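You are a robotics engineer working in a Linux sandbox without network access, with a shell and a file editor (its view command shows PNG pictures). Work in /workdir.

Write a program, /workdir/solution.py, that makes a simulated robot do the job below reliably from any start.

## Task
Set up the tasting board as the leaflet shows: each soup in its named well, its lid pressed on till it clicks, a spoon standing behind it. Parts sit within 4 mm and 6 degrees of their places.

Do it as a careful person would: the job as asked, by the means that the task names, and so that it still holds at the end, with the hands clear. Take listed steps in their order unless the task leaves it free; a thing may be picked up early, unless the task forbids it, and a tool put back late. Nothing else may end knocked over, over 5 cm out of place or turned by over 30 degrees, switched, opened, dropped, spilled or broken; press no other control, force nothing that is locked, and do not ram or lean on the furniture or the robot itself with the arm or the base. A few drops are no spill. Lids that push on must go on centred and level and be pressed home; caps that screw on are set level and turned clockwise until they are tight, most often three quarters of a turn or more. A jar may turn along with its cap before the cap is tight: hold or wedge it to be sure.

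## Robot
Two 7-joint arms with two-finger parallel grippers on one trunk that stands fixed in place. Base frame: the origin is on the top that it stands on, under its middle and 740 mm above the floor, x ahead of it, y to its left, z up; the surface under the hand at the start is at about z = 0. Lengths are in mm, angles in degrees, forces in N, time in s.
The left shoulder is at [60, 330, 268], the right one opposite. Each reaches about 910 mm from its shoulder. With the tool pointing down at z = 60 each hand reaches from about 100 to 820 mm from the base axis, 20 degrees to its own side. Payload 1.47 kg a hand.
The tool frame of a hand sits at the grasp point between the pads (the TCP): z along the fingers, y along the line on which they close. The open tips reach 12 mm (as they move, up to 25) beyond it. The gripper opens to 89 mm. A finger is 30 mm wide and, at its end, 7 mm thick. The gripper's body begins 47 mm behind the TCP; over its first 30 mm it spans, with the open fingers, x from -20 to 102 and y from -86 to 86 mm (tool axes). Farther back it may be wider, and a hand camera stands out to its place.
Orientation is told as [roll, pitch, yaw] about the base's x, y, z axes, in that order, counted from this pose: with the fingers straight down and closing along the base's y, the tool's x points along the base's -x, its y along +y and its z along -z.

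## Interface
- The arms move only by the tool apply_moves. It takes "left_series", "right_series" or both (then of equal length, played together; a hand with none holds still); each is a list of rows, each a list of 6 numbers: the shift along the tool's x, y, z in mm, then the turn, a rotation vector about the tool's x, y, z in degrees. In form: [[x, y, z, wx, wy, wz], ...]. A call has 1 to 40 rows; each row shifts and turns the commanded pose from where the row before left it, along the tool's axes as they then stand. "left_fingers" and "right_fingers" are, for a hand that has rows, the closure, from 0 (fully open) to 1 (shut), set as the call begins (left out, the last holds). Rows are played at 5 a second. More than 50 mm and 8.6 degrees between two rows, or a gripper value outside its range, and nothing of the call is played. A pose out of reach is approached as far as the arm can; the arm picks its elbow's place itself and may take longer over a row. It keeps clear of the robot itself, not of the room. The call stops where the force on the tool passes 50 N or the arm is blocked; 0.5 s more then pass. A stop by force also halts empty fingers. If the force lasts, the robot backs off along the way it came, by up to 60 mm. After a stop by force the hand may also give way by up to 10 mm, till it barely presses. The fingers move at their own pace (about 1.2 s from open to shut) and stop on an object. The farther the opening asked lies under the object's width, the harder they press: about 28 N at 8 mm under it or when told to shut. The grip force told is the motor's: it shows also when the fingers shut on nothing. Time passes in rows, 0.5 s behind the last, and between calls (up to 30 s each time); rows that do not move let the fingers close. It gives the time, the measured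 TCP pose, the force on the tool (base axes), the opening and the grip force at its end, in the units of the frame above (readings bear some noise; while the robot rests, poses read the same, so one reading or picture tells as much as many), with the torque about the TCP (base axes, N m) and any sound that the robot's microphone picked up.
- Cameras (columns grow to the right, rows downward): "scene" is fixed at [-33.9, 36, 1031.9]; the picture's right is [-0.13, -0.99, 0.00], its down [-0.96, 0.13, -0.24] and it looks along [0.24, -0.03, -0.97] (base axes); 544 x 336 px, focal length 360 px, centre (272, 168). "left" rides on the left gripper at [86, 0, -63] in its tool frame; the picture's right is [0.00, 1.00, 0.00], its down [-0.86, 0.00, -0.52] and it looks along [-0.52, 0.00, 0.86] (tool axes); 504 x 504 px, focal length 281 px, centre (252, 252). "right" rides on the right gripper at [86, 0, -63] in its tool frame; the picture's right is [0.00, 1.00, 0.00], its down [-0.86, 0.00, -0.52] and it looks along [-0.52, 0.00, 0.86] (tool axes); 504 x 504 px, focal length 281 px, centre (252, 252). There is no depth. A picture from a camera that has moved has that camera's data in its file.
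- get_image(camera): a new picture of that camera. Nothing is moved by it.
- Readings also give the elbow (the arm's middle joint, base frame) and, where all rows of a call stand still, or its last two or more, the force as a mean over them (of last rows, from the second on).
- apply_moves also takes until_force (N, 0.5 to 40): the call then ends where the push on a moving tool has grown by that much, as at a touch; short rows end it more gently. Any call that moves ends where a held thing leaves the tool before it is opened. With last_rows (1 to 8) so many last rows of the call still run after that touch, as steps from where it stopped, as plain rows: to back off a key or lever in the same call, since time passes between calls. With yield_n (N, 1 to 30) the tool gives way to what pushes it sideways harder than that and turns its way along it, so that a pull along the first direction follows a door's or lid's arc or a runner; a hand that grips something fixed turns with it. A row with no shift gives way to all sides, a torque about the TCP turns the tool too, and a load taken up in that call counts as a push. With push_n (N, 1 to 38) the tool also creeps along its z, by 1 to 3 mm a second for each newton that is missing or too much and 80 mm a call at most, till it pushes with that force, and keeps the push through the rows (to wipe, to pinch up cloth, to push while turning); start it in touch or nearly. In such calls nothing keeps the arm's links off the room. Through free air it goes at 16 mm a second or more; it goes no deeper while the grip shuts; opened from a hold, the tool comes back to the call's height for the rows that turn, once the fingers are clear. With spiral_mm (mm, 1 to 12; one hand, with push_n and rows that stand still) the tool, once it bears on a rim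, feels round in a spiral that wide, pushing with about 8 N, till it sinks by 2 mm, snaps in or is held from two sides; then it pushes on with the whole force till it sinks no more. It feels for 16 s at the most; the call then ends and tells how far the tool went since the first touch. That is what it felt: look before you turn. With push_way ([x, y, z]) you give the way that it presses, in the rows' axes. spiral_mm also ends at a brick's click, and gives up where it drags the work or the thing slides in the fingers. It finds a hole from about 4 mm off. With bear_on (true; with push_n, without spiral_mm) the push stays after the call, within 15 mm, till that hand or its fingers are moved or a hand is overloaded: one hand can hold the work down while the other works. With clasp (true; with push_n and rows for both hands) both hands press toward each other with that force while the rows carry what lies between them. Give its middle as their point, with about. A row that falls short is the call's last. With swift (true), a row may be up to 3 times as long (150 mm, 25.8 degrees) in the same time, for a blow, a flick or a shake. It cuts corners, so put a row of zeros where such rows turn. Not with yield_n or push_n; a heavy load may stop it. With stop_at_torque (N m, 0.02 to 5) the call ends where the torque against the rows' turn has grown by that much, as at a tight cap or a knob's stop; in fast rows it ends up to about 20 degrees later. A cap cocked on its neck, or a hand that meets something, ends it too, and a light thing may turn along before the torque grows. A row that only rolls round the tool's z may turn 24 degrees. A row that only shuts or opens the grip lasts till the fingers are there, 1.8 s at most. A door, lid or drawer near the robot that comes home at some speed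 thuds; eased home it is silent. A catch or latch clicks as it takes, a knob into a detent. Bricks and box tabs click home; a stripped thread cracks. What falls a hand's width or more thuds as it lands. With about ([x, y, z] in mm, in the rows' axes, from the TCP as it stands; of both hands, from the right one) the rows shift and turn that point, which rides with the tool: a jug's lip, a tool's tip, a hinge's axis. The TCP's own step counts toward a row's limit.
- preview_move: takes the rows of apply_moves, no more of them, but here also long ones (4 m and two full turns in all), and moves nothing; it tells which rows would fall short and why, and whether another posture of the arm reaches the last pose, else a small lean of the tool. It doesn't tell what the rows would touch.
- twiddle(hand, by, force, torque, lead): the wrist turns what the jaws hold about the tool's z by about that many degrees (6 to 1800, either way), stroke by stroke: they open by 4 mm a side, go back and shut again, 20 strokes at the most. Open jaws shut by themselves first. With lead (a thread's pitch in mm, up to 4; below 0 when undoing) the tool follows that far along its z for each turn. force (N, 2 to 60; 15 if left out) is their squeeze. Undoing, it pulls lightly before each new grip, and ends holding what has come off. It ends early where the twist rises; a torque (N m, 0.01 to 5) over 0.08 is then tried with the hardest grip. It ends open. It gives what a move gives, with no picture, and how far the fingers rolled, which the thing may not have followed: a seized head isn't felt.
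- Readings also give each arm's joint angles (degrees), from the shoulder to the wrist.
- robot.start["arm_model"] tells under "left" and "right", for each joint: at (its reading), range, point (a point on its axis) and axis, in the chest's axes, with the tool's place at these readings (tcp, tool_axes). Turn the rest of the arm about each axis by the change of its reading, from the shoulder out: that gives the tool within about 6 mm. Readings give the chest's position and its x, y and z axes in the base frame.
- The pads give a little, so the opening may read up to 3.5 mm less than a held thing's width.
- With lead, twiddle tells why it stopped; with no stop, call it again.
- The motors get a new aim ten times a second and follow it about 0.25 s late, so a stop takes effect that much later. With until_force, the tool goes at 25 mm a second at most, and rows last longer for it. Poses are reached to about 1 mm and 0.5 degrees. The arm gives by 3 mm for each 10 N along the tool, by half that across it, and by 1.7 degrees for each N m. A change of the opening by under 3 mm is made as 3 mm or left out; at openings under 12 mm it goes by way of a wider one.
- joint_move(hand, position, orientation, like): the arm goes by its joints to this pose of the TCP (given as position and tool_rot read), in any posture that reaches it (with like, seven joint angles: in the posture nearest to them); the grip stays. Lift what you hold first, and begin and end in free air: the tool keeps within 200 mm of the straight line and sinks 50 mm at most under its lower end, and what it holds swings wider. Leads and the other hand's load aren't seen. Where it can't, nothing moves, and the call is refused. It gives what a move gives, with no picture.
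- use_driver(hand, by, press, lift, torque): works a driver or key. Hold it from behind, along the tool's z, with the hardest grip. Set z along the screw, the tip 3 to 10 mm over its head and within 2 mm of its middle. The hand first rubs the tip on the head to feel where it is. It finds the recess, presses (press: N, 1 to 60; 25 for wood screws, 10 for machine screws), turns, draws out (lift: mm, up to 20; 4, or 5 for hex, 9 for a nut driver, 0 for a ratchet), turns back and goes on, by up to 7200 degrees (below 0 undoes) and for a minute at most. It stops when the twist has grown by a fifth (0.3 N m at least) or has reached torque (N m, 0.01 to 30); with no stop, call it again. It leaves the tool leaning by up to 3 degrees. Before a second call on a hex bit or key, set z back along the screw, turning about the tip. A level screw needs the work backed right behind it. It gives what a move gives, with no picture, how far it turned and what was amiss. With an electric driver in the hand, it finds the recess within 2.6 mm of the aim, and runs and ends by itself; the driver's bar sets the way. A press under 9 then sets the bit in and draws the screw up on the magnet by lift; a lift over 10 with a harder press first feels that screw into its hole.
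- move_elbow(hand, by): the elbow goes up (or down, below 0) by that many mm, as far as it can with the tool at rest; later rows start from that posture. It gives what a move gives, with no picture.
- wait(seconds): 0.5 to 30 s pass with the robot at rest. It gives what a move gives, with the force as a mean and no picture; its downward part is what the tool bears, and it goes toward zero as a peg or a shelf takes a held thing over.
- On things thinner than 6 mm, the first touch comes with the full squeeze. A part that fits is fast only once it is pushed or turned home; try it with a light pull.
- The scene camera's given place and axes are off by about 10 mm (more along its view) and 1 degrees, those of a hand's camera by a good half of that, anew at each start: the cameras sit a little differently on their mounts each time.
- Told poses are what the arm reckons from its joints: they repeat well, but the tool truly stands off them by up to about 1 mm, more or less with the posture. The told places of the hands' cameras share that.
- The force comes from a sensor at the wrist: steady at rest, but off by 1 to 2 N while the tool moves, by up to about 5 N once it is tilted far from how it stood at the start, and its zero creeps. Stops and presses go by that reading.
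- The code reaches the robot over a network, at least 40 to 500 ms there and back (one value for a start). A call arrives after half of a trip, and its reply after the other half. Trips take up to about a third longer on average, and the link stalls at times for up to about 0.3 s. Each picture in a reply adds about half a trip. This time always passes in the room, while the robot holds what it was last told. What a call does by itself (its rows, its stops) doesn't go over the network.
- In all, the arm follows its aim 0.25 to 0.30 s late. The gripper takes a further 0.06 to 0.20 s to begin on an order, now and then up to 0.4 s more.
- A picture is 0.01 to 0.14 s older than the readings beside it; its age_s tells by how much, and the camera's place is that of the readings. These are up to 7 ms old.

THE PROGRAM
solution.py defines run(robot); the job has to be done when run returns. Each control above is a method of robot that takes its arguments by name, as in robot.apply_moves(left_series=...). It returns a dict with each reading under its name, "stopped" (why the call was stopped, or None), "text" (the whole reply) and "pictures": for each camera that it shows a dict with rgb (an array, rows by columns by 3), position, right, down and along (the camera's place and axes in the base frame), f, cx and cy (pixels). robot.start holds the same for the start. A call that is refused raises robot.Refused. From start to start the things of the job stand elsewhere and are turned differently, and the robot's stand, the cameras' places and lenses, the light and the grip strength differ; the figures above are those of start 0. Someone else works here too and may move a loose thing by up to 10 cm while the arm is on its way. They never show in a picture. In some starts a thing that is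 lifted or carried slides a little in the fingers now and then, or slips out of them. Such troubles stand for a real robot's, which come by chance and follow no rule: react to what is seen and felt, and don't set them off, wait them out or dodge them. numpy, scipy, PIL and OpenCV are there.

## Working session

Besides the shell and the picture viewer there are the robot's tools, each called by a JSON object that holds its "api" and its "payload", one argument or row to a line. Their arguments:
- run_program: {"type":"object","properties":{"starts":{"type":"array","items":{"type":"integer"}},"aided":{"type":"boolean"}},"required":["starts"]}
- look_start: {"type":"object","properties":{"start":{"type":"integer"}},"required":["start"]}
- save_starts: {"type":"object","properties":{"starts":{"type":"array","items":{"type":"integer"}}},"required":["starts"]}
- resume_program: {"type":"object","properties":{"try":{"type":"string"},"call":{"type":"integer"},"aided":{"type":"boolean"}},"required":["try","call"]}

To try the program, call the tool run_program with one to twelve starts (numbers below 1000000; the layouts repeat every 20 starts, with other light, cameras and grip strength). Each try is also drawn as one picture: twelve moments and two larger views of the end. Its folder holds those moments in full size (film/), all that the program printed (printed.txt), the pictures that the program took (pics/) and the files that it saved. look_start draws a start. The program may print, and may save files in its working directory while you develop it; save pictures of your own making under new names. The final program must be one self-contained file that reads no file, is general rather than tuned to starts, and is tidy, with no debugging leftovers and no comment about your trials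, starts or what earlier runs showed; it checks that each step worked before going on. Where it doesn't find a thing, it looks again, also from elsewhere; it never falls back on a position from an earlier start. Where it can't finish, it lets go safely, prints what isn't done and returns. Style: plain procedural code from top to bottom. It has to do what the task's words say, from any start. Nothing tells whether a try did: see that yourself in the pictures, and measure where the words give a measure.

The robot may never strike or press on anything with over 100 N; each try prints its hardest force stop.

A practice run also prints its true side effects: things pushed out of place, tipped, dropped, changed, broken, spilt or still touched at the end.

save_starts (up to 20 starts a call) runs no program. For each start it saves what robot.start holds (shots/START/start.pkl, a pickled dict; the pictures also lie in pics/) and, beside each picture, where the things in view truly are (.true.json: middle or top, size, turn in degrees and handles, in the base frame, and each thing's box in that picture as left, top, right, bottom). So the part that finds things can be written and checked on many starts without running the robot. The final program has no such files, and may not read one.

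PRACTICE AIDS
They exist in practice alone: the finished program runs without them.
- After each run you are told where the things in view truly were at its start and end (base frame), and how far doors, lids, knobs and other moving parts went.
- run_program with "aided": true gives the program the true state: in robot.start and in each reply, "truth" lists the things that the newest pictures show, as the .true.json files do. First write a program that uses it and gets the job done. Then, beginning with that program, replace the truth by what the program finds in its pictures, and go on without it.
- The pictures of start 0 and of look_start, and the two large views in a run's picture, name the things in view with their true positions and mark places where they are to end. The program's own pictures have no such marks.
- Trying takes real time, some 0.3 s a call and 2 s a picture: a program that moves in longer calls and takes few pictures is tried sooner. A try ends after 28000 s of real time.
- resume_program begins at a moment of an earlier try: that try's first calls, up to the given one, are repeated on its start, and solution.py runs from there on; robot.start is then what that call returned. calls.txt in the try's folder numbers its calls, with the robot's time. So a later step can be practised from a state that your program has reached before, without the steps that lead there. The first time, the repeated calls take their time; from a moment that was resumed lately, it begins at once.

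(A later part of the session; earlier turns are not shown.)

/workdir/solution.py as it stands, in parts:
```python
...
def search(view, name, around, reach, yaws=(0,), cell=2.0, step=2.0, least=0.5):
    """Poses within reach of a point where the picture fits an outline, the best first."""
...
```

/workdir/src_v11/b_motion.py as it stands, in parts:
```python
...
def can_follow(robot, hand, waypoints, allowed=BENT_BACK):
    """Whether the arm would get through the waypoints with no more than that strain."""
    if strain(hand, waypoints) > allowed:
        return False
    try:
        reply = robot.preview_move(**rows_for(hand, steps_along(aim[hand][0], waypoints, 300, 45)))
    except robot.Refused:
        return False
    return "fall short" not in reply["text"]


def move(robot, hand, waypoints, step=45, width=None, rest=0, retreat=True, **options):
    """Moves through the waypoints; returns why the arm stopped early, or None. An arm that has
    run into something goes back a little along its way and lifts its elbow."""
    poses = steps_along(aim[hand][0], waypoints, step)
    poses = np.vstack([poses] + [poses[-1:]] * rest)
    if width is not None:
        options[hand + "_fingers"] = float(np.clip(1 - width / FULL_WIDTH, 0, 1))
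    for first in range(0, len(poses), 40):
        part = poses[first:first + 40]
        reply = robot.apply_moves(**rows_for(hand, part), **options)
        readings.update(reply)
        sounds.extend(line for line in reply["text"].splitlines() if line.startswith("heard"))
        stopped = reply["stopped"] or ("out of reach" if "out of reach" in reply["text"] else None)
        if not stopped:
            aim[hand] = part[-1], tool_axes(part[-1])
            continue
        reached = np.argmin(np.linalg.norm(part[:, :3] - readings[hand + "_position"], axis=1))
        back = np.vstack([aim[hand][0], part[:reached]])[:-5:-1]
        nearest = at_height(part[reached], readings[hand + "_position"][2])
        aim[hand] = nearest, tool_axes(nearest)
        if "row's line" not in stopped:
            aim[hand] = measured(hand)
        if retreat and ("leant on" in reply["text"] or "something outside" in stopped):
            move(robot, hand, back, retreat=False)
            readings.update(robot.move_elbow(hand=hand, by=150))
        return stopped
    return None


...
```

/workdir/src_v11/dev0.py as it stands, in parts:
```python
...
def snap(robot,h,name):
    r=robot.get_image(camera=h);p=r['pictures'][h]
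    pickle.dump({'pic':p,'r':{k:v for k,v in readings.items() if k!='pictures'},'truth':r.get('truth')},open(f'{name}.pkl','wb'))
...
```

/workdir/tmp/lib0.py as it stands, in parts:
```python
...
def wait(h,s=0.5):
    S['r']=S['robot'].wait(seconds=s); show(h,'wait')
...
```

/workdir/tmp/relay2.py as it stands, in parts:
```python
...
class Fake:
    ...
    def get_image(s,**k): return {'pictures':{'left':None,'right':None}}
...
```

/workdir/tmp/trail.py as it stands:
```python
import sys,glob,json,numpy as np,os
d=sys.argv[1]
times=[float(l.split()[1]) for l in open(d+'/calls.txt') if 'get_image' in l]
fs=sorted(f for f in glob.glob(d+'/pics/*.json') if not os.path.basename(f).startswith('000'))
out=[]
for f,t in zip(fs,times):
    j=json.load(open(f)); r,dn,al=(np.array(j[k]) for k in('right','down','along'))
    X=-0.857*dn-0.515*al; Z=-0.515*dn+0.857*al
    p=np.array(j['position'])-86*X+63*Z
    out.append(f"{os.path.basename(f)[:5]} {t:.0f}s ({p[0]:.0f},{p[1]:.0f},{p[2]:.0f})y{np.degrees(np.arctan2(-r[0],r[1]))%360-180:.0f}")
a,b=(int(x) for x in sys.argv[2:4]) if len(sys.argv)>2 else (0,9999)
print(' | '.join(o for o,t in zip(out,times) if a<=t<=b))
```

{"api": "run_program", "payload": {
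  "starts": [129,130,131,132,133,134,135,136,137,138,139,140]
}}

```text
start 129: the program ran to its end; ended at 532 s after 326 calls; force stops 0; side effects: none; picture: runs/067_start129/film.png
truly, at the start (base frame, mm): tomato soup sample middle [250.0, 74.0, 23.0], turned 83.0 degrees; split pea soup sample middle [501.0, 487.0, 23.0], turned 153.0 degrees; corn soup sample middle [217.0, 337.0, 23.0], turned -101.0 degrees; black bean soup sample middle [372.0, 348.0, 23.0], turned -134.0 degrees; tasting spoon middle [501.0, -119.0, 52.0], turned -100.0 degrees; tasting spoon middle [493.0, -163.0, 52.0], turned -100.0 degrees; tasting spoon middle [485.0, -206.0, 52.0], turned -100.0 degrees; tasting spoon middle [477.0, -249.0, 52.0], turned -100.0 degrees; dome lid middle [233.0, -72.0, 9.0], turned 118.0 degrees; dome lid middle [269.0, -194.0, 9.0], turned 92.0 degrees; dome lid middle [378.0, -144.0, 9.0], turned 97.0 degrees; dome lid middle [369.0, -272.0, 9.0], turned 75.0 degrees; spoon block middle [489.0, -184.0, 11.0], turned -100.0 degrees; tasting board middle [419.0, 92.0, 12.0], turned -90.0 degrees; leaflet middle [645.0, 105.0, 133.0], turned -91.0 degrees
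truly, at the end (base frame, mm): tomato soup sample middle [418.0, 213.0, 32.0], turned 83.0 degrees; split pea soup sample middle [418.0, 133.0, 32.0], turned 153.0 degrees; corn soup sample middle [419.0, 53.0, 32.0], turned -130.0 degrees; black bean soup sample middle [418.0, -27.0, 32.0], turned -134.0 degrees; tasting spoon middle [470.0, 213.0, 55.0], turned -91.0 degrees; tasting spoon middle [468.0, 133.0, 55.0], turned -91.0 degrees; tasting spoon middle [468.0, 53.0, 55.0], turned -90.0 degrees; tasting spoon middle [469.0, -27.0, 55.0], turned -90.0 degrees; dome lid middle [418.0, 213.0, 57.0], turned 118.0 degrees; dome lid middle [418.0, 133.0, 57.0], turned 91.0 degrees; dome lid middle [419.0, 53.0, 57.0], turned 98.0 degrees; dome lid middle [418.0, -27.0, 57.0], turned 29.0 degrees; tasting board middle [419.0, 93.0, 12.0], turned -90.0 degrees; leaflet middle [645.0, 105.0, 133.0], turned -91.0 degrees; spoon block middle [489.0, -184.0, 11.0], turned -100.0 degrees

start 130: the program ran to its end; ended at 640 s after 364 calls; force stops 0; side effects: none; picture: runs/067_start130/film.png
truly, at the start (base frame, mm): split pea soup sample middle [366.0, 377.0, 23.0], turned 85.0 degrees; corn soup sample middle [130.0, 207.0, 23.0], turned -89.0 degrees; black bean soup sample middle [223.0, 299.0, 23.0], turned -40.0 degrees; tasting spoon middle [492.0, -234.0, 52.0], turned -80.0 degrees; tasting spoon middle [499.0, -277.0, 52.0], turned -80.0 degrees; tasting spoon middle [506.0, -321.0, 52.0], turned -80.0 degrees; tasting spoon middle [514.0, -364.0, 52.0], turned -80.0 degrees; dome lid middle [238.0, -239.0, 9.0], turned 112.0 degrees; dome lid middle [169.0, -329.0, 9.0], turned 103.0 degrees; dome lid middle [392.0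, -260.0, 9.0], turned 77.0 degrees; dome lid middle [303.0, -373.0, 9.0], turned 58.0 degrees; spoon block middle [503.0, -299.0, 11.0], turned -80.0 degrees; tasting board middle [369.0, -8.0, 12.0], turned -90.0 degrees; leaflet middle [600.0, 21.0, 133.0], turned -88.0 degrees; spoon carton middle [683.0, -308.0, 58.0], turned -88.0 degrees; spoon carton middle [677.0, -368.0, 58.0], turned -91.0 degrees
truly, at the end (base frame, mm): tomato soup sample middle [368.0, 113.0, 32.0], turned -99.0 degrees; split pea soup sample middle [369.0, 33.0, 32.0], turned 86.0 degrees; corn soup sample middle [369.0, -47.0, 32.0], turned -87.0 degrees; black bean soup sample middle [368.0, -127.0, 32.0], turned -55.0 degrees; tasting spoon middle [418.0, -128.0, 55.0], turned -89.0 degrees; tasting spoon middle [419.0, 32.0, 55.0], turned -89.0 degrees; tasting spoon middle [418.0, -48.0, 55.0], turned -90.0 degrees; tasting spoon middle [418.0, 113.0, 55.0], turned -90.0 degrees; dome lid middle [369.0, -47.0, 57.0], turned 138.0 degrees; dome lid middle [368.0, -127.0, 57.0], turned 161.0 degrees; dome lid middle [369.0, 33.0, 57.0], turned 91.0 degrees; dome lid middle [368.0, 113.0, 57.0], turned 58.0 degrees; tasting board middle [369.0, -8.0, 12.0], turned -90.0 degrees; leaflet middle [600.0, 21.0, 133.0], turned -88.0 degrees; spoon block middle [503.0, -299.0, 11.0], turned -81.0 degrees; napkin carton middle [677.0, 412.0, 58.0], turned -92.0 degrees

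start 131: the program ran to its end; ended at 710 s after 450 calls; force stops 0; side effects: none; picture: runs/067_start131/film.png
truly, at the start (base frame, mm): tomato soup sample middle [369.0, 309.0, 23.0], turned -120.0 degrees; split pea soup sample middle [438.0, 214.0, 23.0], turned 39.0 degrees; corn soup sample middle [474.0, 310.0, 23.0], turned -52.0 degrees; black bean soup sample middle [237.0, 184.0, 23.0], turned 179.0 degrees; tasting spoon middle [472.0, -263.0, 52.0], turned -53.0 degrees; tasting spoon middle [498.0, -298.0, 52.0], turned -53.0 degrees; tasting spoon middle [525.0, -333.0, 52.0], turned -53.0 degrees; tasting spoon middle [551.0, -368.0, 52.0], turned -53.0 degrees; dome lid middle [244.0, -178.0, 9.0], turned 54.0 degrees; dome lid middle [204.0, -327.0, 9.0], turned 74.0 degrees; dome lid middle [343.0, -233.0, 9.0], turned -150.0 degrees; dome lid middle [360.0, -351.0, 9.0], turned 76.0 degrees; tasting board middle [419.0, -8.0, 12.0], turned -90.0 degrees; spoon block middle [511.0, -316.0, 11.0], turned -53.0 degrees; leaflet middle [607.0, 20.0, 133.0], turned -93.0 degrees; spoon carton middle [733.0, -308.0, 58.0], turned -88.0 degrees
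truly, at the end (base frame, mm): tomato soup sample middle [418.0, 113.0, 32.0], turned -119.0 degrees; split pea soup sample middle [418.0, 33.0, 32.0], turned 35.0 degrees; corn soup sample middle [419.0, -47.0, 32.0], turned 123.0 degrees; black bean soup sample middle [419.0, -127.0, 32.0], turned 179.0 degrees; tasting spoon middle [469.0, 115.0, 55.0], turned -90.0 degrees; tasting spoon middle [468.0, 32.0, 55.0], turned -90.0 degrees; tasting spoon middle [469.0, -47.0, 55.0], turned -92.0 degrees; tasting spoon middle [469.0, -129.0, 55.0], turned -91.0 degrees; dome lid middle [418.0, 113.0, 57.0], turned 55.0 degrees; dome lid middle [419.0, -127.0, 57.0], turned 135.0 degrees; dome lid middle [419.0, -47.0, 57.0], turned -150.0 degrees; dome lid middle [418.0, 33.0, 57.0], turned 78.0 degrees; leaflet middle [607.0, 20.0, 133.0], turned -93.0 degrees; tasting board middle [419.0, -8.0, 12.0], turned -90.0 degrees; spoon block middle [511.0, -316.0, 11.0], turned -53.0 degrees

start 132: the program ran to its end; ended at 733 s after 491 calls; force stops 0; side effects: none; picture: runs/067_start132/film.png
truly, at the start (base frame, mm): tomato soup sample middle [132.0, 205.0, 23.0], turned -31.0 degrees; split pea soup sample middle [299.0, 397.0, 23.0], turned 158.0 degrees; corn soup sample middle [254.0, 312.0, 23.0], turned -38.0 degrees; black bean soup sample middle [258.0, 87.0, 23.0], turned 11.0 degrees; tasting spoon middle [450.0, -154.0, 52.0], turned -74.0 degrees; tasting spoon middle [462.0, -197.0, 52.0], turned -74.0 degrees; tasting spoon middle [474.0, -239.0, 52.0], turned -74.0 degrees; tasting spoon middle [486.0, -281.0, 52.0], turned -74.0 degrees; dome lid middle [142.0, -123.0, 9.0], turned 61.0 degrees; dome lid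 middle [209.0, -260.0, 9.0], turned 48.0 degrees; dome lid middle [367.0, -137.0, 9.0], turned 78.0 degrees; dome lid middle [344.0, -235.0, 9.0], turned 78.0 degrees; spoon block middle [468.0, -218.0, 11.0], turned -74.0 degrees; leaflet middle [562.0, 128.0, 133.0], turned -85.0 degrees; tasting board middle [369.0, 92.0, 12.0], turned -90.0 degrees; spoon carton middle [683.0, -208.0, 58.0], turned -88.0 degrees
truly, at the end (base frame, mm): tomato soup sample middle [368.0, 213.0, 32.0], turned -151.0 degrees; split pea soup sample middle [368.0, 133.0, 32.0], turned 159.0 degrees; corn soup sample middle [369.0, 53.0, 32.0], turned -2.0 degrees; black bean soup sample middle [369.0, -27.0, 32.0], turned 72.0 degrees; tasting spoon middle [416.0, 212.0, 55.0], turned -90.0 degrees; tasting spoon middle [418.0, 133.0, 55.0], turned -93.0 degrees; tasting spoon middle [419.0, 54.0, 55.0], turned -90.0 degrees; tasting spoon middle [419.0, -28.0, 55.0], turned -91.0 degrees; dome lid middle [368.0, 133.0, 57.0], turned 59.0 degrees; dome lid middle [369.0, -27.0, 57.0], turned 80.0 degrees; dome lid middle [369.0, 53.0, 57.0], turned 32.0 degrees; dome lid middle [368.0, 213.0, 57.0], turned 81.0 degrees; tasting board middle [369.0, 93.0, 12.0], turned -90.0 degrees; leaflet middle [562.0, 128.0, 133.0], turned -85.0 degrees; napkin carton middle [677.0, 512.0, 58.0], turned -92.0 degrees; napkin carton middle [677.0, 452.0, 58.0], turned -88.0 degrees

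start 133: the program ran to its end; ended at 822 s after 430 calls; force stops 0; side effects: none; picture: runs/067_start133/film.png
truly, at the start (base frame, mm): tomato soup sample middle [261.0, 197.0, 23.0], turned 114.0 degrees; split pea soup sample middle [425.0, 493.0, 23.0], turned 21.0 degrees; corn soup sample middle [294.0, 441.0, 23.0], turned -63.0 degrees; black bean soup sample middle [168.0, 271.0, 23.0], turned 29.0 degrees; tasting spoon middle [471.0, -29.0, 52.0], turned -89.0 degrees; tasting spoon middle [472.0, -73.0, 52.0], turned -89.0 degrees; tasting spoon middle [473.0, -117.0, 52.0], turned -89.0 degrees; tasting spoon middle [474.0, -161.0, 52.0], turned -89.0 degrees; dome lid middle [186.0, 47.0, 9.0], turned 89.0 degrees; dome lid middle [242.0, -156.0, 9.0], turned 92.0 degrees; dome lid middle [295.0, -32.0, 9.0], turned 120.0 degrees; dome lid middle [385.0, -87.0, 9.0], turned 94.0 degrees; spoon block middle [473.0, -95.0, 11.0], turned -89.0 degrees; leaflet middle [654.0, 187.0, 133.0], turned -84.0 degrees; tasting board middle [419.0, 192.0, 12.0], turned -90.0 degrees; napkin carton middle [733.0, 492.0, 58.0], turned -92.0 degrees
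truly, at the end (base frame, mm): tomato soup sample middle [418.0, 312.0, 32.0], turned 20.0 degrees; split pea soup sample middle [419.0, 233.0, 32.0], turned 20.0 degrees; corn soup sample middle [418.0, 153.0, 32.0], turned -63.0 degrees; black bean soup sample middle [419.0, 73.0, 32.0], turned 58.0 degrees; tasting spoon middle [469.0, 153.0, 55.0], turned -90.0 degrees; tasting spoon middle [468.0, 71.0, 55.0], turned -90.0 degrees; tasting spoon middle [468.0, 232.0, 55.0], turned -90.0 degrees; tasting spoon middle [469.0, 313.0, 55.0], turned -89.0 degrees; dome lid middle [418.0, 153.0, 57.0], turned 89.0 degrees; dome lid middle [419.0, 233.0, 57.0], turned 92.0 degrees; dome lid middle [418.0, 312.0, 57.0], turned 120.0 degrees; dome lid middle [419.0, 73.0, 57.0], turned 21.0 degrees; tasting board middle [419.0, 193.0, 12.0], turned -90.0 degrees; leaflet middle [654.0, 187.0, 133.0], turned -84.0 degrees; spoon block middle [473.0, -95.0, 11.0], turned -89.0 degrees

start 134: the program ran to its end; ended at 571 s after 396 calls; force stops 0; side effects: none; picture: runs/067_start134/film.png
truly, at the start (base frame, mm): tomato soup sample middle [197.0, 163.0, 23.0], turned -159.0 degrees; split pea soup sample middle [565.0, 458.0, 23.0], turned -140.0 degrees; corn soup sample middle [394.0, 347.0, 23.0], turned 12.0 degrees; black bean soup sample middle [262.0, 375.0, 23.0], turned 169.0 degrees; tasting spoon middle [511.0, -173.0, 52.0], turned -99.0 degrees; tasting spoon middle [503.0, -216.0, 52.0], turned -99.0 degrees; tasting spoon middle [496.0, -260.0, 52.0], turned -99.0 degrees; tasting spoon middle [489.0, -303.0, 52.0], turned -99.0 degrees; dome lid middle [277.0, -111.0, 9.0], turned 59.0 degrees; dome lid middle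 [224.0, -232.0, 9.0], turned 102.0 degrees; dome lid middle [309.0, -19.0, 9.0], turned 91.0 degrees; dome lid middle [333.0, -218.0, 9.0], turned 118.0 degrees; spoon block middle [500.0, -238.0, 11.0], turned -99.0 degrees; tasting board middle [419.0, 92.0, 12.0], turned -90.0 degrees; leaflet middle [666.0, 64.0, 133.0], turned -94.0 degrees
truly, at the end (base frame, mm): tomato soup sample middle [419.0, 213.0, 32.0], turned -128.0 degrees; split pea soup sample middle [418.0, 133.0, 32.0], turned -140.0 degrees; corn soup sample middle [419.0, 53.0, 32.0], turned 12.0 degrees; black bean soup sample middle [419.0, -27.0, 32.0], turned -176.0 degrees; tasting spoon middle [469.0, 212.0, 55.0], turned -90.0 degrees; tasting spoon middle [469.0, 133.0, 55.0], turned -92.0 degrees; tasting spoon middle [468.0, 53.0, 55.0], turned -90.0 degrees; tasting spoon middle [469.0, -28.0, 55.0], turned -91.0 degrees; dome lid middle [419.0, 213.0, 57.0], turned 61.0 degrees; dome lid middle [419.0, -27.0, 57.0], turned 100.0 degrees; dome lid middle [419.0, 53.0, 57.0], turned 137.0 degrees; dome lid middle [418.0, 133.0, 57.0], turned 118.0 degrees; tasting board middle [419.0, 92.0, 12.0], turned -90.0 degrees; leaflet middle [666.0, 64.0, 133.0], turned -94.0 degrees; spoon block middle [500.0, -238.0, 11.0], turned -99.0 degrees

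start 135: the program ran to its end; ended at 504 s after 354 calls; force stops 0; side effects: none; picture: runs/067_start135/film.png
truly, at the start (base frame, mm): tomato soup sample middle [207.0, 201.0, 23.0], turned 150.0 degrees; split pea soup sample middle [391.0, 155.0, 23.0], turned 166.0 degrees; corn soup sample middle [382.0, 270.0, 23.0], turned -105.0 degrees; black bean soup sample middle [176.0, -48.0, 23.0], turned 65.0 degrees; tasting spoon middle [459.0, -330.0, 52.0], turned -93.0 degrees; tasting spoon middle [457.0, -374.0, 52.0], turned -93.0 degrees; tasting spoon middle [455.0, -418.0, 52.0], turned -93.0 degrees; tasting spoon middle [453.0, -462.0, 52.0], turned -93.0 degrees; dome lid middle [184.0, -271.0, 9.0], turned 69.0 degrees; dome lid middle [270.0, -270.0, 9.0], turned 94.0 degrees; dome lid middle [353.0, -302.0, 9.0], turned 92.0 degrees; dome lid middle [315.0, -429.0, 9.0], turned 111.0 degrees; spoon block middle [456.0, -396.0, 11.0], turned -93.0 degrees; leaflet middle [619.0, -55.0, 133.0], turned -94.0 degrees; spoon carton middle [677.0, -418.0, 58.0], turned -91.0 degrees; spoon carton middle [677.0, -478.0, 58.0], turned -89.0 degrees
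truly, at the end (base frame, mm): tomato soup sample middle [368.0, 63.0, 32.0], turned 150.0 degrees; split pea soup sample middle [369.0, -17.0, 32.0], turned 165.0 degrees; corn soup sample middle [369.0, -97.0, 32.0], turned -104.0 degrees; black bean soup sample middle [368.0, -177.0, 32.0], turned 65.0 degrees; tasting spoon middle [418.0, 62.0, 55.0], turned -90.0 degrees; tasting spoon middle [418.0, -17.0, 55.0], turned -90.0 degrees; tasting spoon middle [418.0, -97.0, 55.0], turned -90.0 degrees; tasting spoon middle [420.0, -176.0, 55.0], turned -90.0 degrees; dome lid middle [368.0, -177.0, 57.0], turned 116.0 degrees; dome lid middle [369.0, -97.0, 57.0], turned 168.0 degrees; dome lid middle [369.0, -17.0, 57.0], turned 77.0 degrees; dome lid middle [368.0, 63.0, 57.0], turned 111.0 degrees; tasting board middle [369.0, -58.0, 12.0], turned -90.0 degrees; leaflet middle [619.0, -55.0, 133.0], turned -94.0 degrees; napkin carton middle [677.0, 362.0, 58.0], turned -92.0 degrees; napkin carton middle [677.0, 302.0, 58.0], turned -88.0 degrees

start 136: the program ran to its end; ended at 569 s after 336 calls; force stops 0; side effects: none; picture: runs/067_start136/film.png
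truly, at the start (base frame, mm): split pea soup sample middle [245.0, 361.0, 23.0], turned -16.0 degrees; corn soup sample middle [575.0, 494.0, 23.0], turned 43.0 degrees; black bean soup sample middle [398.0, 367.0, 23.0], turned -4.0 degrees; tasting spoon middle [524.0, -158.0, 52.0], turned -79.0 degrees; tasting spoon middle [532.0, -201.0, 52.0], turned -79.0 degrees; tasting spoon middle [541.0, -245.0, 52.0], turned -79.0 degrees; tasting spoon middle [549.0, -288.0, 52.0], turned -79.0 degrees; dome lid middle [194.0, -67.0, 9.0], turned -159.0 degrees; dome lid middle [214.0, -224.0, 9.0], turned 83.0 degrees; dome lid middle [412.0, -128.0, 9.0], turned 91.0 degrees; dome lid middle [347.0, -286.0, 9.0], turned 123.0 degrees; tasting board middle [419.0, 92.0, 12.0], turned -90.0 degrees; leaflet middle [623.0, 119.0, 133.0], turned -88.0 degrees; spoon block middle [536.0, -223.0, 11.0], turned -79.0 degrees; spoon carton middle [733.0, -208.0, 58.0], turned -88.0 degrees; spoon carton middle [727.0, -268.0, 58.0], turned -91.0 degrees
truly, at the end (base frame, mm): tomato soup sample middle [418.0, 213.0, 32.0], turned -30.0 degrees; split pea soup sample middle [418.0, 133.0, 32.0], turned -121.0 degrees; corn soup sample middle [419.0, 53.0, 32.0], turned 42.0 degrees; black bean soup sample middle [419.0, -27.0, 32.0], turned -4.0 degrees; tasting spoon middle [468.0, 213.0, 55.0], turned -89.0 degrees; tasting spoon middle [468.0, 133.0, 55.0], turned -89.0 degrees; tasting spoon middle [468.0, 52.0, 55.0], turned -90.0 degrees; tasting spoon middle [468.0, -28.0, 55.0], turned -90.0 degrees; dome lid middle [418.0, 213.0, 57.0], turned -159.0 degrees; dome lid middle [419.0, -27.0, 57.0], turned 129.0 degrees; dome lid middle [419.0, 53.0, 57.0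], turned 91.0 degrees; dome lid middle [418.0, 133.0, 57.0], turned 123.0 degrees; tasting board middle [419.0, 93.0, 12.0], turned -90.0 degrees; leaflet middle [623.0, 119.0, 133.0], turned -88.0 degrees; spoon block middle [536.0, -223.0, 11.0], turned -79.0 degrees

start 137: the program ran to its end; ended at 501 s after 339 calls; force stops 0; side effects: none; picture: runs/067_start137/film.png
truly, at the start (base frame, mm): tomato soup sample middle [238.0, -45.0, 23.0], turned 85.0 degrees; split pea soup sample middle [411.0, 242.0, 23.0], turned 90.0 degrees; corn soup sample middle [178.0, 94.0, 23.0], turned 55.0 degrees; tasting spoon middle [439.0, -267.0, 52.0], turned -86.0 degrees; tasting spoon middle [443.0, -311.0, 52.0], turned -86.0 degrees; tasting spoon middle [446.0, -355.0, 52.0], turned -86.0 degrees; tasting spoon middle [449.0, -399.0, 52.0], turned -86.0 degrees; dome lid middle [191.0, -242.0, 9.0], turned 89.0 degrees; dome lid middle [204.0, -349.0, 9.0], turned 126.0 degrees; dome lid middle [254.0, -142.0, 9.0], turned 101.0 degrees; dome lid middle [348.0, -302.0, 9.0], turned 87.0 degrees; leaflet middle [598.0, -11.0, 133.0], turned -90.0 degrees; spoon block middle [444.0, -333.0, 11.0], turned -86.0 degrees; spoon carton middle [677.0, -428.0, 58.0], turned -89.0 degrees; spoon carton middle [677.0, -368.0, 58.0], turned -92.0 degrees; spoon carton middle [683.0, -488.0, 58.0], turned -91.0 degrees
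truly, at the end (base frame, mm): tomato soup sample middle [368.0, 113.0, 32.0], turned 115.0 degrees; split pea soup sample middle [368.0, 33.0, 32.0], turned 92.0 degrees; corn soup sample middle [369.0, -47.0, 32.0], turned 55.0 degrees; black bean soup sample middle [368.0, -128.0, 32.0], turned -136.0 degrees; tasting spoon middle [418.0, 112.0, 55.0], turned -90.0 degrees; tasting spoon middle [418.0, 32.0, 55.0], turned -89.0 degrees; tasting spoon middle [418.0, -48.0, 55.0], turned -89.0 degrees; tasting spoon middle [418.0, -128.0, 55.0], turned -90.0 degrees; dome lid middle [369.0, -47.0, 57.0], turned 118.0 degrees; dome lid middle [368.0, -128.0, 57.0], turned -167.0 degrees; dome lid middle [368.0, 113.0, 57.0], turned 26.0 degrees; dome lid middle [368.0, 33.0, 57.0], turned 46.0 degrees; tasting board middle [369.0, -8.0, 12.0], turned -90.0 degrees; leaflet middle [598.0, -11.0, 133.0], turned -90.0 degrees; napkin carton middle [677.0, 412.0, 58.0], turned -92.0 degrees; napkin carton middle [677.0, 352.0, 58.0], turned -88.0 degrees

start 138: the program ran to its end; ended at 448 s after 324 calls; force stops 0; side effects: none; picture: runs/067_start138/film.png
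truly, at the start (base frame, mm): tomato soup sample middle [277.0, 63.0, 23.0], turned -151.0 degrees; split pea soup sample middle [281.0, 186.0, 23.0], turned 1.0 degrees; corn soup sample middle [532.0, 373.0, 23.0], turned -59.0 degrees; black bean soup sample middle [273.0, 348.0, 23.0], turned -136.0 degrees; tasting spoon middle [554.0, -245.0, 52.0], turned -72.0 degrees; tasting spoon middle [568.0, -287.0, 52.0], turned -72.0 degrees; tasting spoon middle [582.0, -329.0, 52.0], turned -72.0 degrees; tasting spoon middle [595.0, -371.0, 52.0], turned -72.0 degrees; dome lid middle [181.0, -186.0, 9.0], turned 119.0 degrees; dome lid middle [312.0, -358.0, 9.0], turned 55.0 degrees; dome lid middle [295.0, -227.0, 9.0], turned 83.0 degrees; dome lid middle [406.0, -342.0, 9.0], turned -15.0 degrees; tasting board middle [419.0, -8.0, 12.0], turned -90.0 degrees; leaflet middle [676.0, 32.0, 133.0], turned -92.0 degrees; spoon block middle [575.0, -308.0, 11.0], turned -72.0 degrees; napkin carton middle [727.0, 352.0, 58.0], turned -88.0 degrees
truly, at the end (base frame, mm): tomato soup sample middle [418.0, 113.0, 32.0], turned -151.0 degrees; split pea soup sample middle [419.0, 33.0, 32.0], turned 1.0 degrees; corn soup sample middle [419.0, -47.0, 32.0], turned -58.0 degrees; black bean soup sample middle [419.0, -127.0, 32.0], turned -164.0 degrees; tasting spoon middle [468.0, 113.0, 55.0], turned -90.0 degrees; tasting spoon middle [468.0, 33.0, 55.0], turned -90.0 degrees; tasting spoon middle [468.0, -47.0, 55.0], turned -90.0 degrees; tasting spoon middle [467.0, -125.0, 55.0], turned -88.0 degrees; dome lid middle [419.0, -127.0, 57.0], turned 119.0 degrees; dome lid middle [419.0, -47.0, 57.0], turned 54.0 degrees; dome lid middle [418.0, 113.0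, 57.0], turned 83.0 degrees; dome lid middle [419.0, 33.0, 57.0], turned 0.0 degrees; tasting board middle [419.0, -8.0, 12.0], turned -90.0 degrees; leaflet middle [676.0, 32.0, 133.0], turned -92.0 degrees; spoon block middle [575.0, -308.0, 11.0], turned -72.0 degrees

start 139: the program ran to its end; ended at 724 s after 429 calls; force stops 0; side effects: none; picture: runs/067_start139/film.png
truly, at the start (base frame, mm): tomato soup sample middle [297.0, 265.0, 23.0], turned -120.0 degrees; split pea soup sample middle [369.0, 487.0, 23.0], turned -134.0 degrees; corn soup sample middle [256.0, 440.0, 23.0], turned 120.0 degrees; black bean soup sample middle [185.0, 150.0, 23.0], turned 159.0 degrees; tasting spoon middle [557.0, -208.0, 52.0], turned -118.0 degrees; tasting spoon middle [536.0, -246.0, 52.0], turned -118.0 degrees; tasting spoon middle [515.0, -285.0, 52.0], turned -118.0 degrees; tasting spoon middle [495.0, -324.0, 52.0], turned -118.0 degrees; dome lid middle [249.0, -92.0, 9.0], turned 124.0 degrees; dome lid middle [249.0, -214.0, 9.0], turned 70.0 degrees; dome lid middle [403.0, -208.0, 9.0], turned 100.0 degrees; dome lid middle [251.0, -323.0, 9.0], turned 98.0 degrees; spoon block middle [526.0, -266.0, 11.0], turned -118.0 degrees; leaflet middle [595.0, 67.0, 133.0], turned -89.0 degrees; tasting board middle [369.0, 42.0, 12.0], turned -90.0 degrees; spoon carton middle [683.0, -258.0, 58.0], turned -88.0 degrees
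truly, at the end (base frame, mm): tomato soup sample middle [368.0, 163.0, 32.0], turned -118.0 degrees; split pea soup sample middle [369.0, 83.0, 32.0], turned -164.0 degrees; corn soup sample middle [368.0, 2.0, 32.0], turned 109.0 degrees; black bean soup sample middle [368.0, -77.0, 32.0], turned 158.0 degrees; tasting spoon middle [419.0, -77.0, 55.0], turned -92.0 degrees; tasting spoon middle [419.0, 2.0, 55.0], turned -89.0 degrees; tasting spoon middle [418.0, 162.0, 55.0], turned -90.0 degrees; tasting spoon middle [418.0, 83.0, 55.0], turned -92.0 degrees; dome lid middle [369.0, 83.0, 57.0], turned 49.0 degrees; dome lid middle [368.0, 2.0, 57.0], turned 68.0 degrees; dome lid middle [368.0, 163.0, 57.0], turned 117.0 degrees; dome lid middle [368.0, -77.0, 57.0], turned 138.0 degrees; tasting board middle [369.0, 43.0, 12.0], turned -90.0 degrees; leaflet middle [595.0, 67.0, 133.0], turned -89.0 degrees; napkin carton middle [677.0, 462.0, 58.0], turned -92.0 degrees; napkin carton middle [677.0, 402.0, 58.0], turned -88.0 degrees

start 140: the program ran to its end; ended at 849 s after 518 calls; force stops 0; side effects: none; picture: runs/067_start140/film.png
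truly, at the start (base frame, mm): tomato soup sample middle [446.0, 288.0, 23.0], turned 51.0 degrees; split pea soup sample middle [230.0, 331.0, 23.0], turned 7.0 degrees; black bean soup sample middle [147.0, 239.0, 23.0], turned 91.0 degrees; tasting spoon middle [403.0, -268.0, 52.0], turned -96.0 degrees; tasting spoon middle [398.0, -312.0, 52.0], turned -96.0 degrees; tasting spoon middle [394.0, -356.0, 52.0], turned -96.0 degrees; tasting spoon middle [389.0, -399.0, 52.0], turned -96.0 degrees; dome lid middle [164.0, -241.0, 9.0], turned 83.0 degrees; dome lid middle [213.0, -355.0, 9.0], turned 88.0 degrees; dome lid middle [263.0, -228.0, 9.0], turned 61.0 degrees; dome lid middle [299.0, -376.0, 9.0], turned 91.0 degrees; leaflet middle [553.0, 10.0, 133.0], turned -96.0 degrees; tasting board middle [319.0, -8.0, 12.0], turned -90.0 degrees; spoon block middle [396.0, -334.0, 11.0], turned -96.0 degrees; spoon carton middle [633.0, -308.0, 58.0], turned -88.0 degrees; spoon carton middle [627.0, -368.0, 58.0], turned -91.0 degrees
truly, at the end (base frame, mm): tomato soup sample middle [316.0, 116.0, 32.0], turned 48.0 degrees; split pea soup sample middle [312.0, 36.0, 32.0], turned -25.0 degrees; corn soup sample middle [309.0, -44.0, 32.0], turned 152.0 degrees; black bean soup sample middle [305.0, -124.0, 32.0], turned 76.0 degrees; tasting spoon middle [365.0, 113.0, 55.0], turned -92.0 degrees; tasting spoon middle [361.0, 34.0, 55.0], turned -92.0 degrees; tasting spoon middle [359.0, -46.0, 55.0], turned -92.0 degrees; tasting spoon middle [355.0, -126.0, 55.0], turned -89.0 degrees; dome lid middle [305.0, -124.0, 57.0], turned 110.0 degrees; dome lid middle [309.0, -44.0, 57.0], turned -147.0 degrees; dome lid middle [316.0, 116.0, 57.0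], turned 28.0 degrees; dome lid middle [312.0, 36.0, 57.0], turned 148.0 degrees; tasting board middle [311.0, -4.0, 12.0], turned -93.0 degrees; leaflet middle [573.0, 23.0, 133.0], turned -95.0 degrees; spoon block middle [403.0, -154.0, 11.0], turned -122.0 degrees; napkin carton middle [627.0, 412.0, 58.0], turned -92.0 degrees
```

View /workdir/runs/067_start140/film.png

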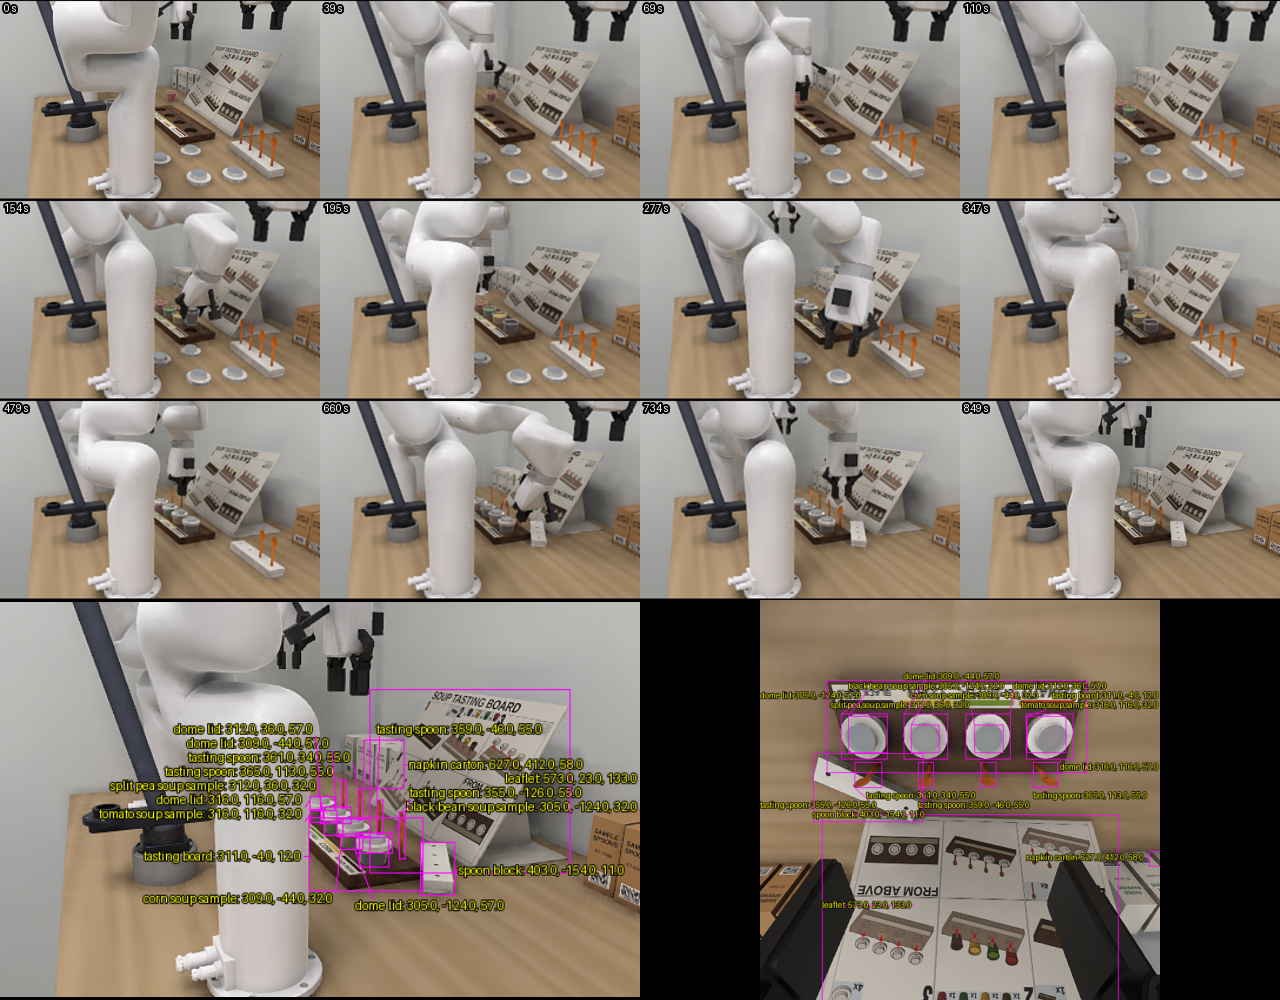

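```bash
cd /workdir && ls runs/067_start140 runs/067_start140/film | head -40 | tr '\n' ' '; cat runs/067_start140/printed.txt; echo; python3 tmp/trail.py runs/067_start140 | cut -c1-2500
```

```text
runs/067_start140: calls.txt film film.png pics printed.txt solution.py  runs/067_start140/film: 00_0s.png 01_39s.png 02_69s.png 03_110s.png 04_154s.png 05_195s.png 06_277s.png 07_347s.png 08_479s.png 09_660s.png 10_734s.png 11_849s.png 
004_r 5s (371,50,310)y-180 | 007_r 10s (332,-30,140)y-179 | 010_r 13s (298,-70,140)y101 | 012_r 17s (254,-41,140)y21 | 015_r 20s (341,-72,300)y30 | 017_r 24s (381,-211,300)y90 | 023_l 32s (369,50,310)y-177 | 025_l 35s (334,12,140)y179 | 028_l 39s (298,52,140)y-102 | 030_l 43s (250,26,140)y-23 | 033_l 46s (340,48,300)y-30 | 035_l 49s (379,189,299)y-90 | 039_l 55s (445,288,101)y0 | 041_l 57s (445,287,81)y0 | 050_l 69s (316,111,91)y0 | 057_l 76s (318,112,115)y0 | 061_l 80s (228,330,100)y-45 | 063_l 82s (229,330,82)y-45 | 072_l 96s (317,31,93)y-75 | 079_l 104s (316,32,113)y-75 | 083_l 110s (131,71,100)y15 | 085_l 112s (131,71,81)y15 | 094_l 124s (317,-48,93)y-60 | 101_l 132s (316,-47,114)y-60 | 104_l 137s (145,237,101)y-75 | 107_l 139s (145,236,81)y-75 | 116_l 154s (318,-129,92)y-90 | 122_l 162s (317,-130,113)y-90 | 128_r 172s (265,-223,90)y90 | 131_r 174s (266,-224,70)y90 | 134_r 179s (329,-228,88)y135 | 136_r 181s (329,-228,69)y135 | 145_r 195s (319,113,122)y105 | 151_r 202s (320,112,117)y105 | 165_r 229s (299,-374,89)y-150 | 168_r 232s (302,-375,69)y-150 | 176_r 248s (318,31,122)y-90 | 182_r 255s (320,32,116)y-90 | 184_r 256s (321,34,117)y-90 | 196_r 277s (219,-352,90)y30 | 198_r 279s (220,-352,70)y30 | 209_r 300s (317,-8,220)y176 | 211_r 303s (256,-46,180)y-179 | 213_r 307s (257,-46,180)y96 | 216_r 311s (256,-46,180)y11 | 218_r 315s (256,-46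,180)y-69 | 220_r 322s (231,-62,135)y-67 | 222_r 326s (231,-62,135)y13 | 225_r 330s (231,-62,135)y98 | 227_r 334s (231,-61,135)y-177 | 232_r 345s (225,-62,88)y-180 | 234_r 347s (225,-62,67)y-180 | 242_r 358s (319,-47,120)y105 | 248_r 365s (320,-47,117)y105 | 261_r 385s (170,-235,91)y45 | 264_r 388s (169,-236,70)y45 | 271_r 400s (321,-122,122)y75 | 277_r 407s (322,-119,117)y75 | 279_r 409s (321,-126,117)y75 | 291_r 425s (405,-265,135)y84 | 293_r 427s (406,-267,114)y84 | 301_r 442s (368,113,119)y90 | 305_r 447s (362,115,95)y90 | 314_r 457s (370,115,137)y90 | 317_r 462s (400,-311,135)y84 | 319_r 464s (400,-311,115)y84 | 327_r 479s (368,32,121)y90 | 331_r 483s (362,35,97)y90 | 339_r 494s (370,35,139)y90 | 342_r 498s (396,-355,135)y84 | 344_r 500s (396,-354,114)y84 | 352_r 513s (369,-48,121)y90 | 356_r 518s (363,-47,96)y90 | 364_r 528s (371,-47,138)y90 | 368_r 532s (391,-398,135)y84 | 370_r 534s (391,-398,115)y84 | 377_r 546s (370,-128,121)y90 | 380_r 549s (370,-128,132)y90 | 383_r 551s (370,-128,147)y90 | 386_r 554s (370,-128,127)y90 | 404_r 574s (321,-9,221)y-74 | 406_r 576s (371,-129,181)y-92 | 408_r 580s (371,-129,181)y-
```

```bash
cd /workdir && python3 - <<'E'
import cv2,numpy as np,glob
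fs=[glob.glob(f'runs/067_start140/pics/{n}_right.png')[0] for n in (344,352,368,370,377,380)]
ims=[cv2.resize(cv2.imread(f),None,fx=.8,fy=.8,interpolation=cv2.INTER_AREA) for f in fs]
for im,f in zip(ims,fs): cv2.putText(im,f[-13:-10],(5,20),0,.7,(0,255,255),2)
cv2.imwrite('tmp/a.png',np.vstack([np.hstack(ims[:3]),np.hstack(ims[3:])]))
E
sed -n 366,404p runs/067_start140/calls.txt | tr '\n' ';' | sed 's/apply_moves/mv/g; s/preview_move/pv/g; s/get_image/PIC/g'
```

```text
366 587.3 s mv;367 587.5 s PIC;368 593.1 s mv;369 595.7 s joint_move;370 598.5 s mv;371 598.7 s PIC;372 602.3 s mv;373 602.5 s PIC;374 606.1 s mv;375 606.3 s PIC;376 609.7 s mv;377 609.9 s PIC;378 614.9 s mv;379 615.0 s PIC;380 618.5 s mv;381 618.7 s PIC;382 622.3 s mv;383 622.5 s PIC;384 626.1 s mv;385 626.3 s PIC;386 628.1 s pv;387 631.8 s mv;388 633.8 s mv;389 635.5 s mv;390 637.4 s mv;391 638.4 s mv;392 639.9 s mv;393 641.6 s mv;394 643.6 s mv;395 643.8 s pv;396 644.0 s pv;397 647.5 s mv;398 648.4 s pv;399 650.5 s mv;400 656.8 s mv;401 657.0 s PIC;402 658.3 s mv;403 660.3 s mv;404 660.5 s PIC;
```

View /workdir/tmp/a.png

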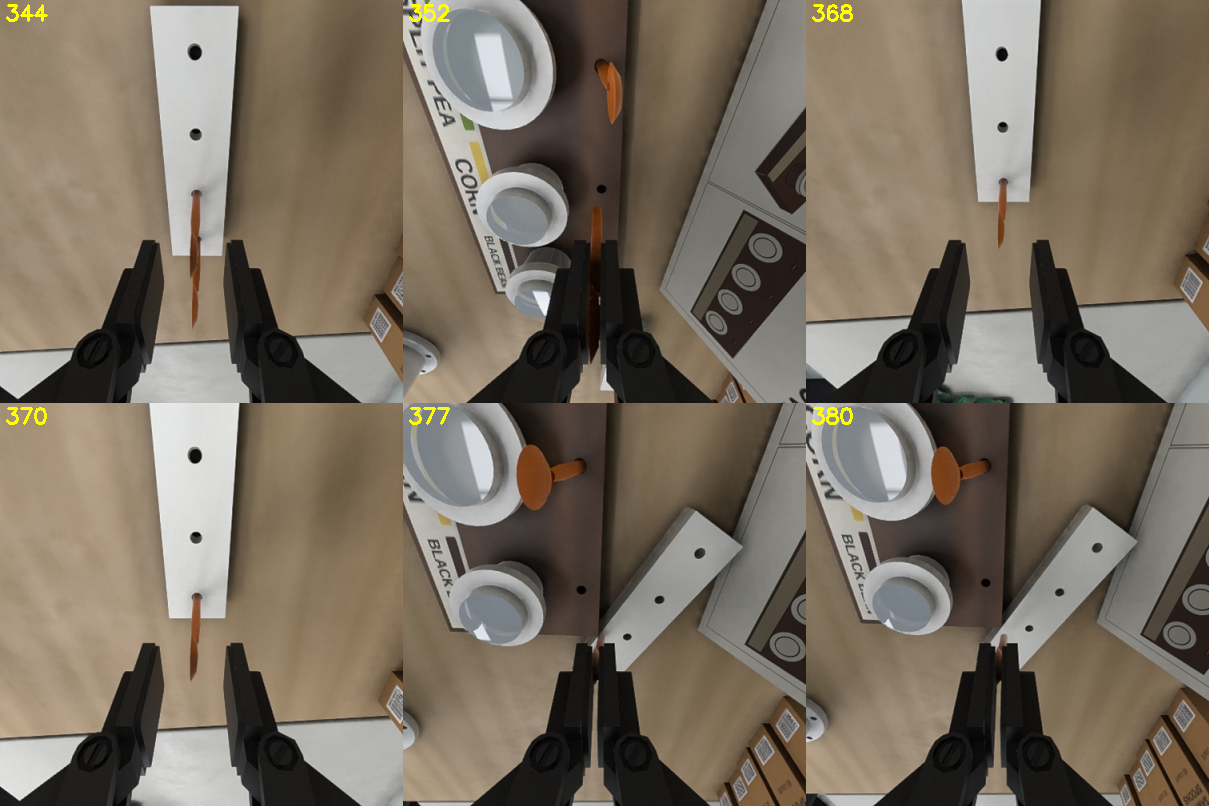

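```bash
cd /workdir && awk '$2>530 && $2<552' runs/067_start140/calls.txt | tr '\n' ';'; cat > tmp/peek.py <<'E'
def run(robot):
    s = robot.start
    print({k: s[k] for k in ('t', 'right_position', 'right_ft_force', 'right_wrist_torque', 'right_gripper_width', 'right_gripper_force')})
    r = robot.get_image(camera='right')
    for t in r.get('truth') or []:
        if 'spoon' in t['name'] and 'carton' not in t['name']: print(t['name'], t['centre'], t['tilt'], t['yaw'], t['foot_top_z'])
    r = robot.wait(seconds=1); print(r['right_ft_force'], r['right_wrist_torque'])
E
cp tmp/peek.py solution.py
```

```text
323 532.1 s apply_moves;324 532.3 s get_image;325 533.9 s apply_moves;326 534.1 s get_image;327 536.2 s apply_moves;328 537.5 s apply_moves;329 539.2 s apply_moves;330 539.8 s preview_move;331 541.8 s apply_moves;332 546.3 s apply_moves;333 546.5 s get_image;334 547.8 s apply_moves;335 548.7 s apply_moves;336 548.9 s get_image;337 550.2 s apply_moves;338 551.1 s apply_moves;339 551.3 s get_image;
```

{"api": "resume_program", "payload": {
  "try": "067_start140",
  "call": 331,
  "aided": true
}}

```text
start 140: the program ran to its end; ended at 544 s after 2 calls; force stops 0; side effects: taste spoon3 is still touched; picture: runs/068_start140/film.png
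truly, at the start (base frame, mm): tomato soup sample middle [446.0, 288.0, 23.0], turned 51.0 degrees; split pea soup sample middle [230.0, 331.0, 23.0], turned 7.0 degrees; black bean soup sample middle [147.0, 239.0, 23.0], turned 91.0 degrees; tasting spoon middle [403.0, -268.0, 52.0], turned -96.0 degrees; tasting spoon middle [398.0, -312.0, 52.0], turned -96.0 degrees; tasting spoon middle [394.0, -356.0, 52.0], turned -96.0 degrees; tasting spoon middle [389.0, -399.0, 52.0], turned -96.0 degrees; dome lid middle [164.0, -241.0, 9.0], turned 83.0 degrees; dome lid middle [213.0, -355.0, 9.0], turned 88.0 degrees; dome lid middle [263.0, -228.0, 9.0], turned 61.0 degrees; dome lid middle [299.0, -376.0, 9.0], turned 91.0 degrees; leaflet middle [553.0, 10.0, 133.0], turned -96.0 degrees; tasting board middle [319.0, -8.0, 12.0], turned -90.0 degrees; spoon block middle [396.0, -334.0, 11.0], turned -96.0 degrees; spoon carton middle [633.0, -308.0, 58.0], turned -88.0 degrees; spoon carton middle [627.0, -368.0, 58.0], turned -91.0 degrees
truly, at the end (base frame, mm): tomato soup sample middle [318.0, 113.0, 32.0], turned 51.0 degrees; split pea soup sample middle [319.0, 33.0, 32.0], turned -23.0 degrees; corn soup sample middle [319.0, -47.0, 32.0], turned 155.0 degrees; black bean soup sample middle [319.0, -127.0, 32.0], turned 78.0 degrees; tasting spoon middle [368.0, 112.0, 55.0], turned -90.0 degrees; tasting spoon middle [371.0, 28.0, 54.0], turned -90.0 degrees; tasting spoon middle [364.0, -49.0, 55.0], turned -90.0 degrees; tasting spoon middle [389.0, -399.0, 58.0], turned -96.0 degrees; dome lid middle [319.0, -127.0, 57.0], turned 112.0 degrees; dome lid middle [319.0, -47.0, 57.0], turned -145.0 degrees; dome lid middle [318.0, 113.0, 57.0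], turned 31.0 degrees; dome lid middle [319.0, 33.0, 57.0], turned 151.0 degrees; spoon block middle [396.0, -334.0, 11.0], turned -96.0 degrees; spoon carton middle [627.0, -368.0, 58.0], turned -91.0 degrees; spoon carton middle [633.0, -488.0, 58.0], turned -91.0 degrees; spoon carton middle [633.0, -308.0, 58.0], turned -88.0 degrees
{'t': 541.8, 'right_position': [391.4, -398.5, 120.8], 'right_ft_force': [-0.7, -0.9, 0.1], 'right_wrist_torque': [0.12, -0.13, 0.0], 'right_gripper_width': 4.0, 'right_gripper_force': 13.6}
tasting spoon [368.0, 112.0, 55.0] 0 -90.0 [9.0, 100.0]
tasting spoon [371.0, 28.0, 54.0] 8 -90.0 [8.0, 101.0]
tasting spoon [364.0, -49.0, 55.0] 7 -90.0 [9.0, 100.0]
tasting spoon [389.0, -399.0, 58.0] 1 -96.0 [12.0, 104.0]
spoon block [396.0, -334.0, 11.0] 0 -96.0 [0.0, 22.0]
[-0.6, -0.6, 0.0] [0.06, -0.18, 0.0]
```

```bash
cd /workdir && cp final_v11.py solution.py && python3 - <<'E'
import glob,re,os,collections
import numpy as np
W=[];odd=[]
for d in sorted(glob.glob('/workdir/runs/0[4-6]*')):
    f=d+'/log.txt'
    if not os.path.exists(f): continue
    L=[l for l in open(f).read().split('\n') if 'PREVIEW' not in l]
    for i,l in enumerate(L):
        if l.startswith('== deliver') and 'spoon' in l:
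            b=[x for x in L[max(i-3,0):i] if " w " in x][-1:]; a=[x for x in L[i+1:i+4] if " w " in x][:2]
            if b and len(a)==2 and 'fingers' in b[0]:
                w=[float(re.search(r' w ([\d.]+)',x)[1]) for x in b+a]; W.append(w)
                if abs(w[1]-w[0])>0.25 or abs(w[2]-w[0])>0.3: odd.append((os.path.basename(d),w))
W=np.array(W); print(len(W),'grip',np.percentile(W[:,0],[0,1,50,99,100]))
print('after lift',sorted(collections.Counter((W[:,1]-W[:,0]).round(1).tolist()).items()))
print('after carry',sorted(collections.Counter((W[:,2]-W[:,0]).round(1).tolist()).items()))
E
```

```text
296 grip [5.5 5.5 6.  6.1 6.1]
after lift [(-2.7, 1), (-2.5, 1), (-2.3, 1), (-2.0, 1), (-0.6, 1), (-0.5, 1), (0.0, 290)]
after carry [(-6.1, 1), (-6.0, 1), (-5.7, 2), (-2.7, 1), (-2.6, 1), (-2.5, 1), (-2.3, 1), (-2.0, 1), (-0.6, 1), (-0.5, 2), (-0.4, 3), (-0.3, 3), (0.0, 278)]
```

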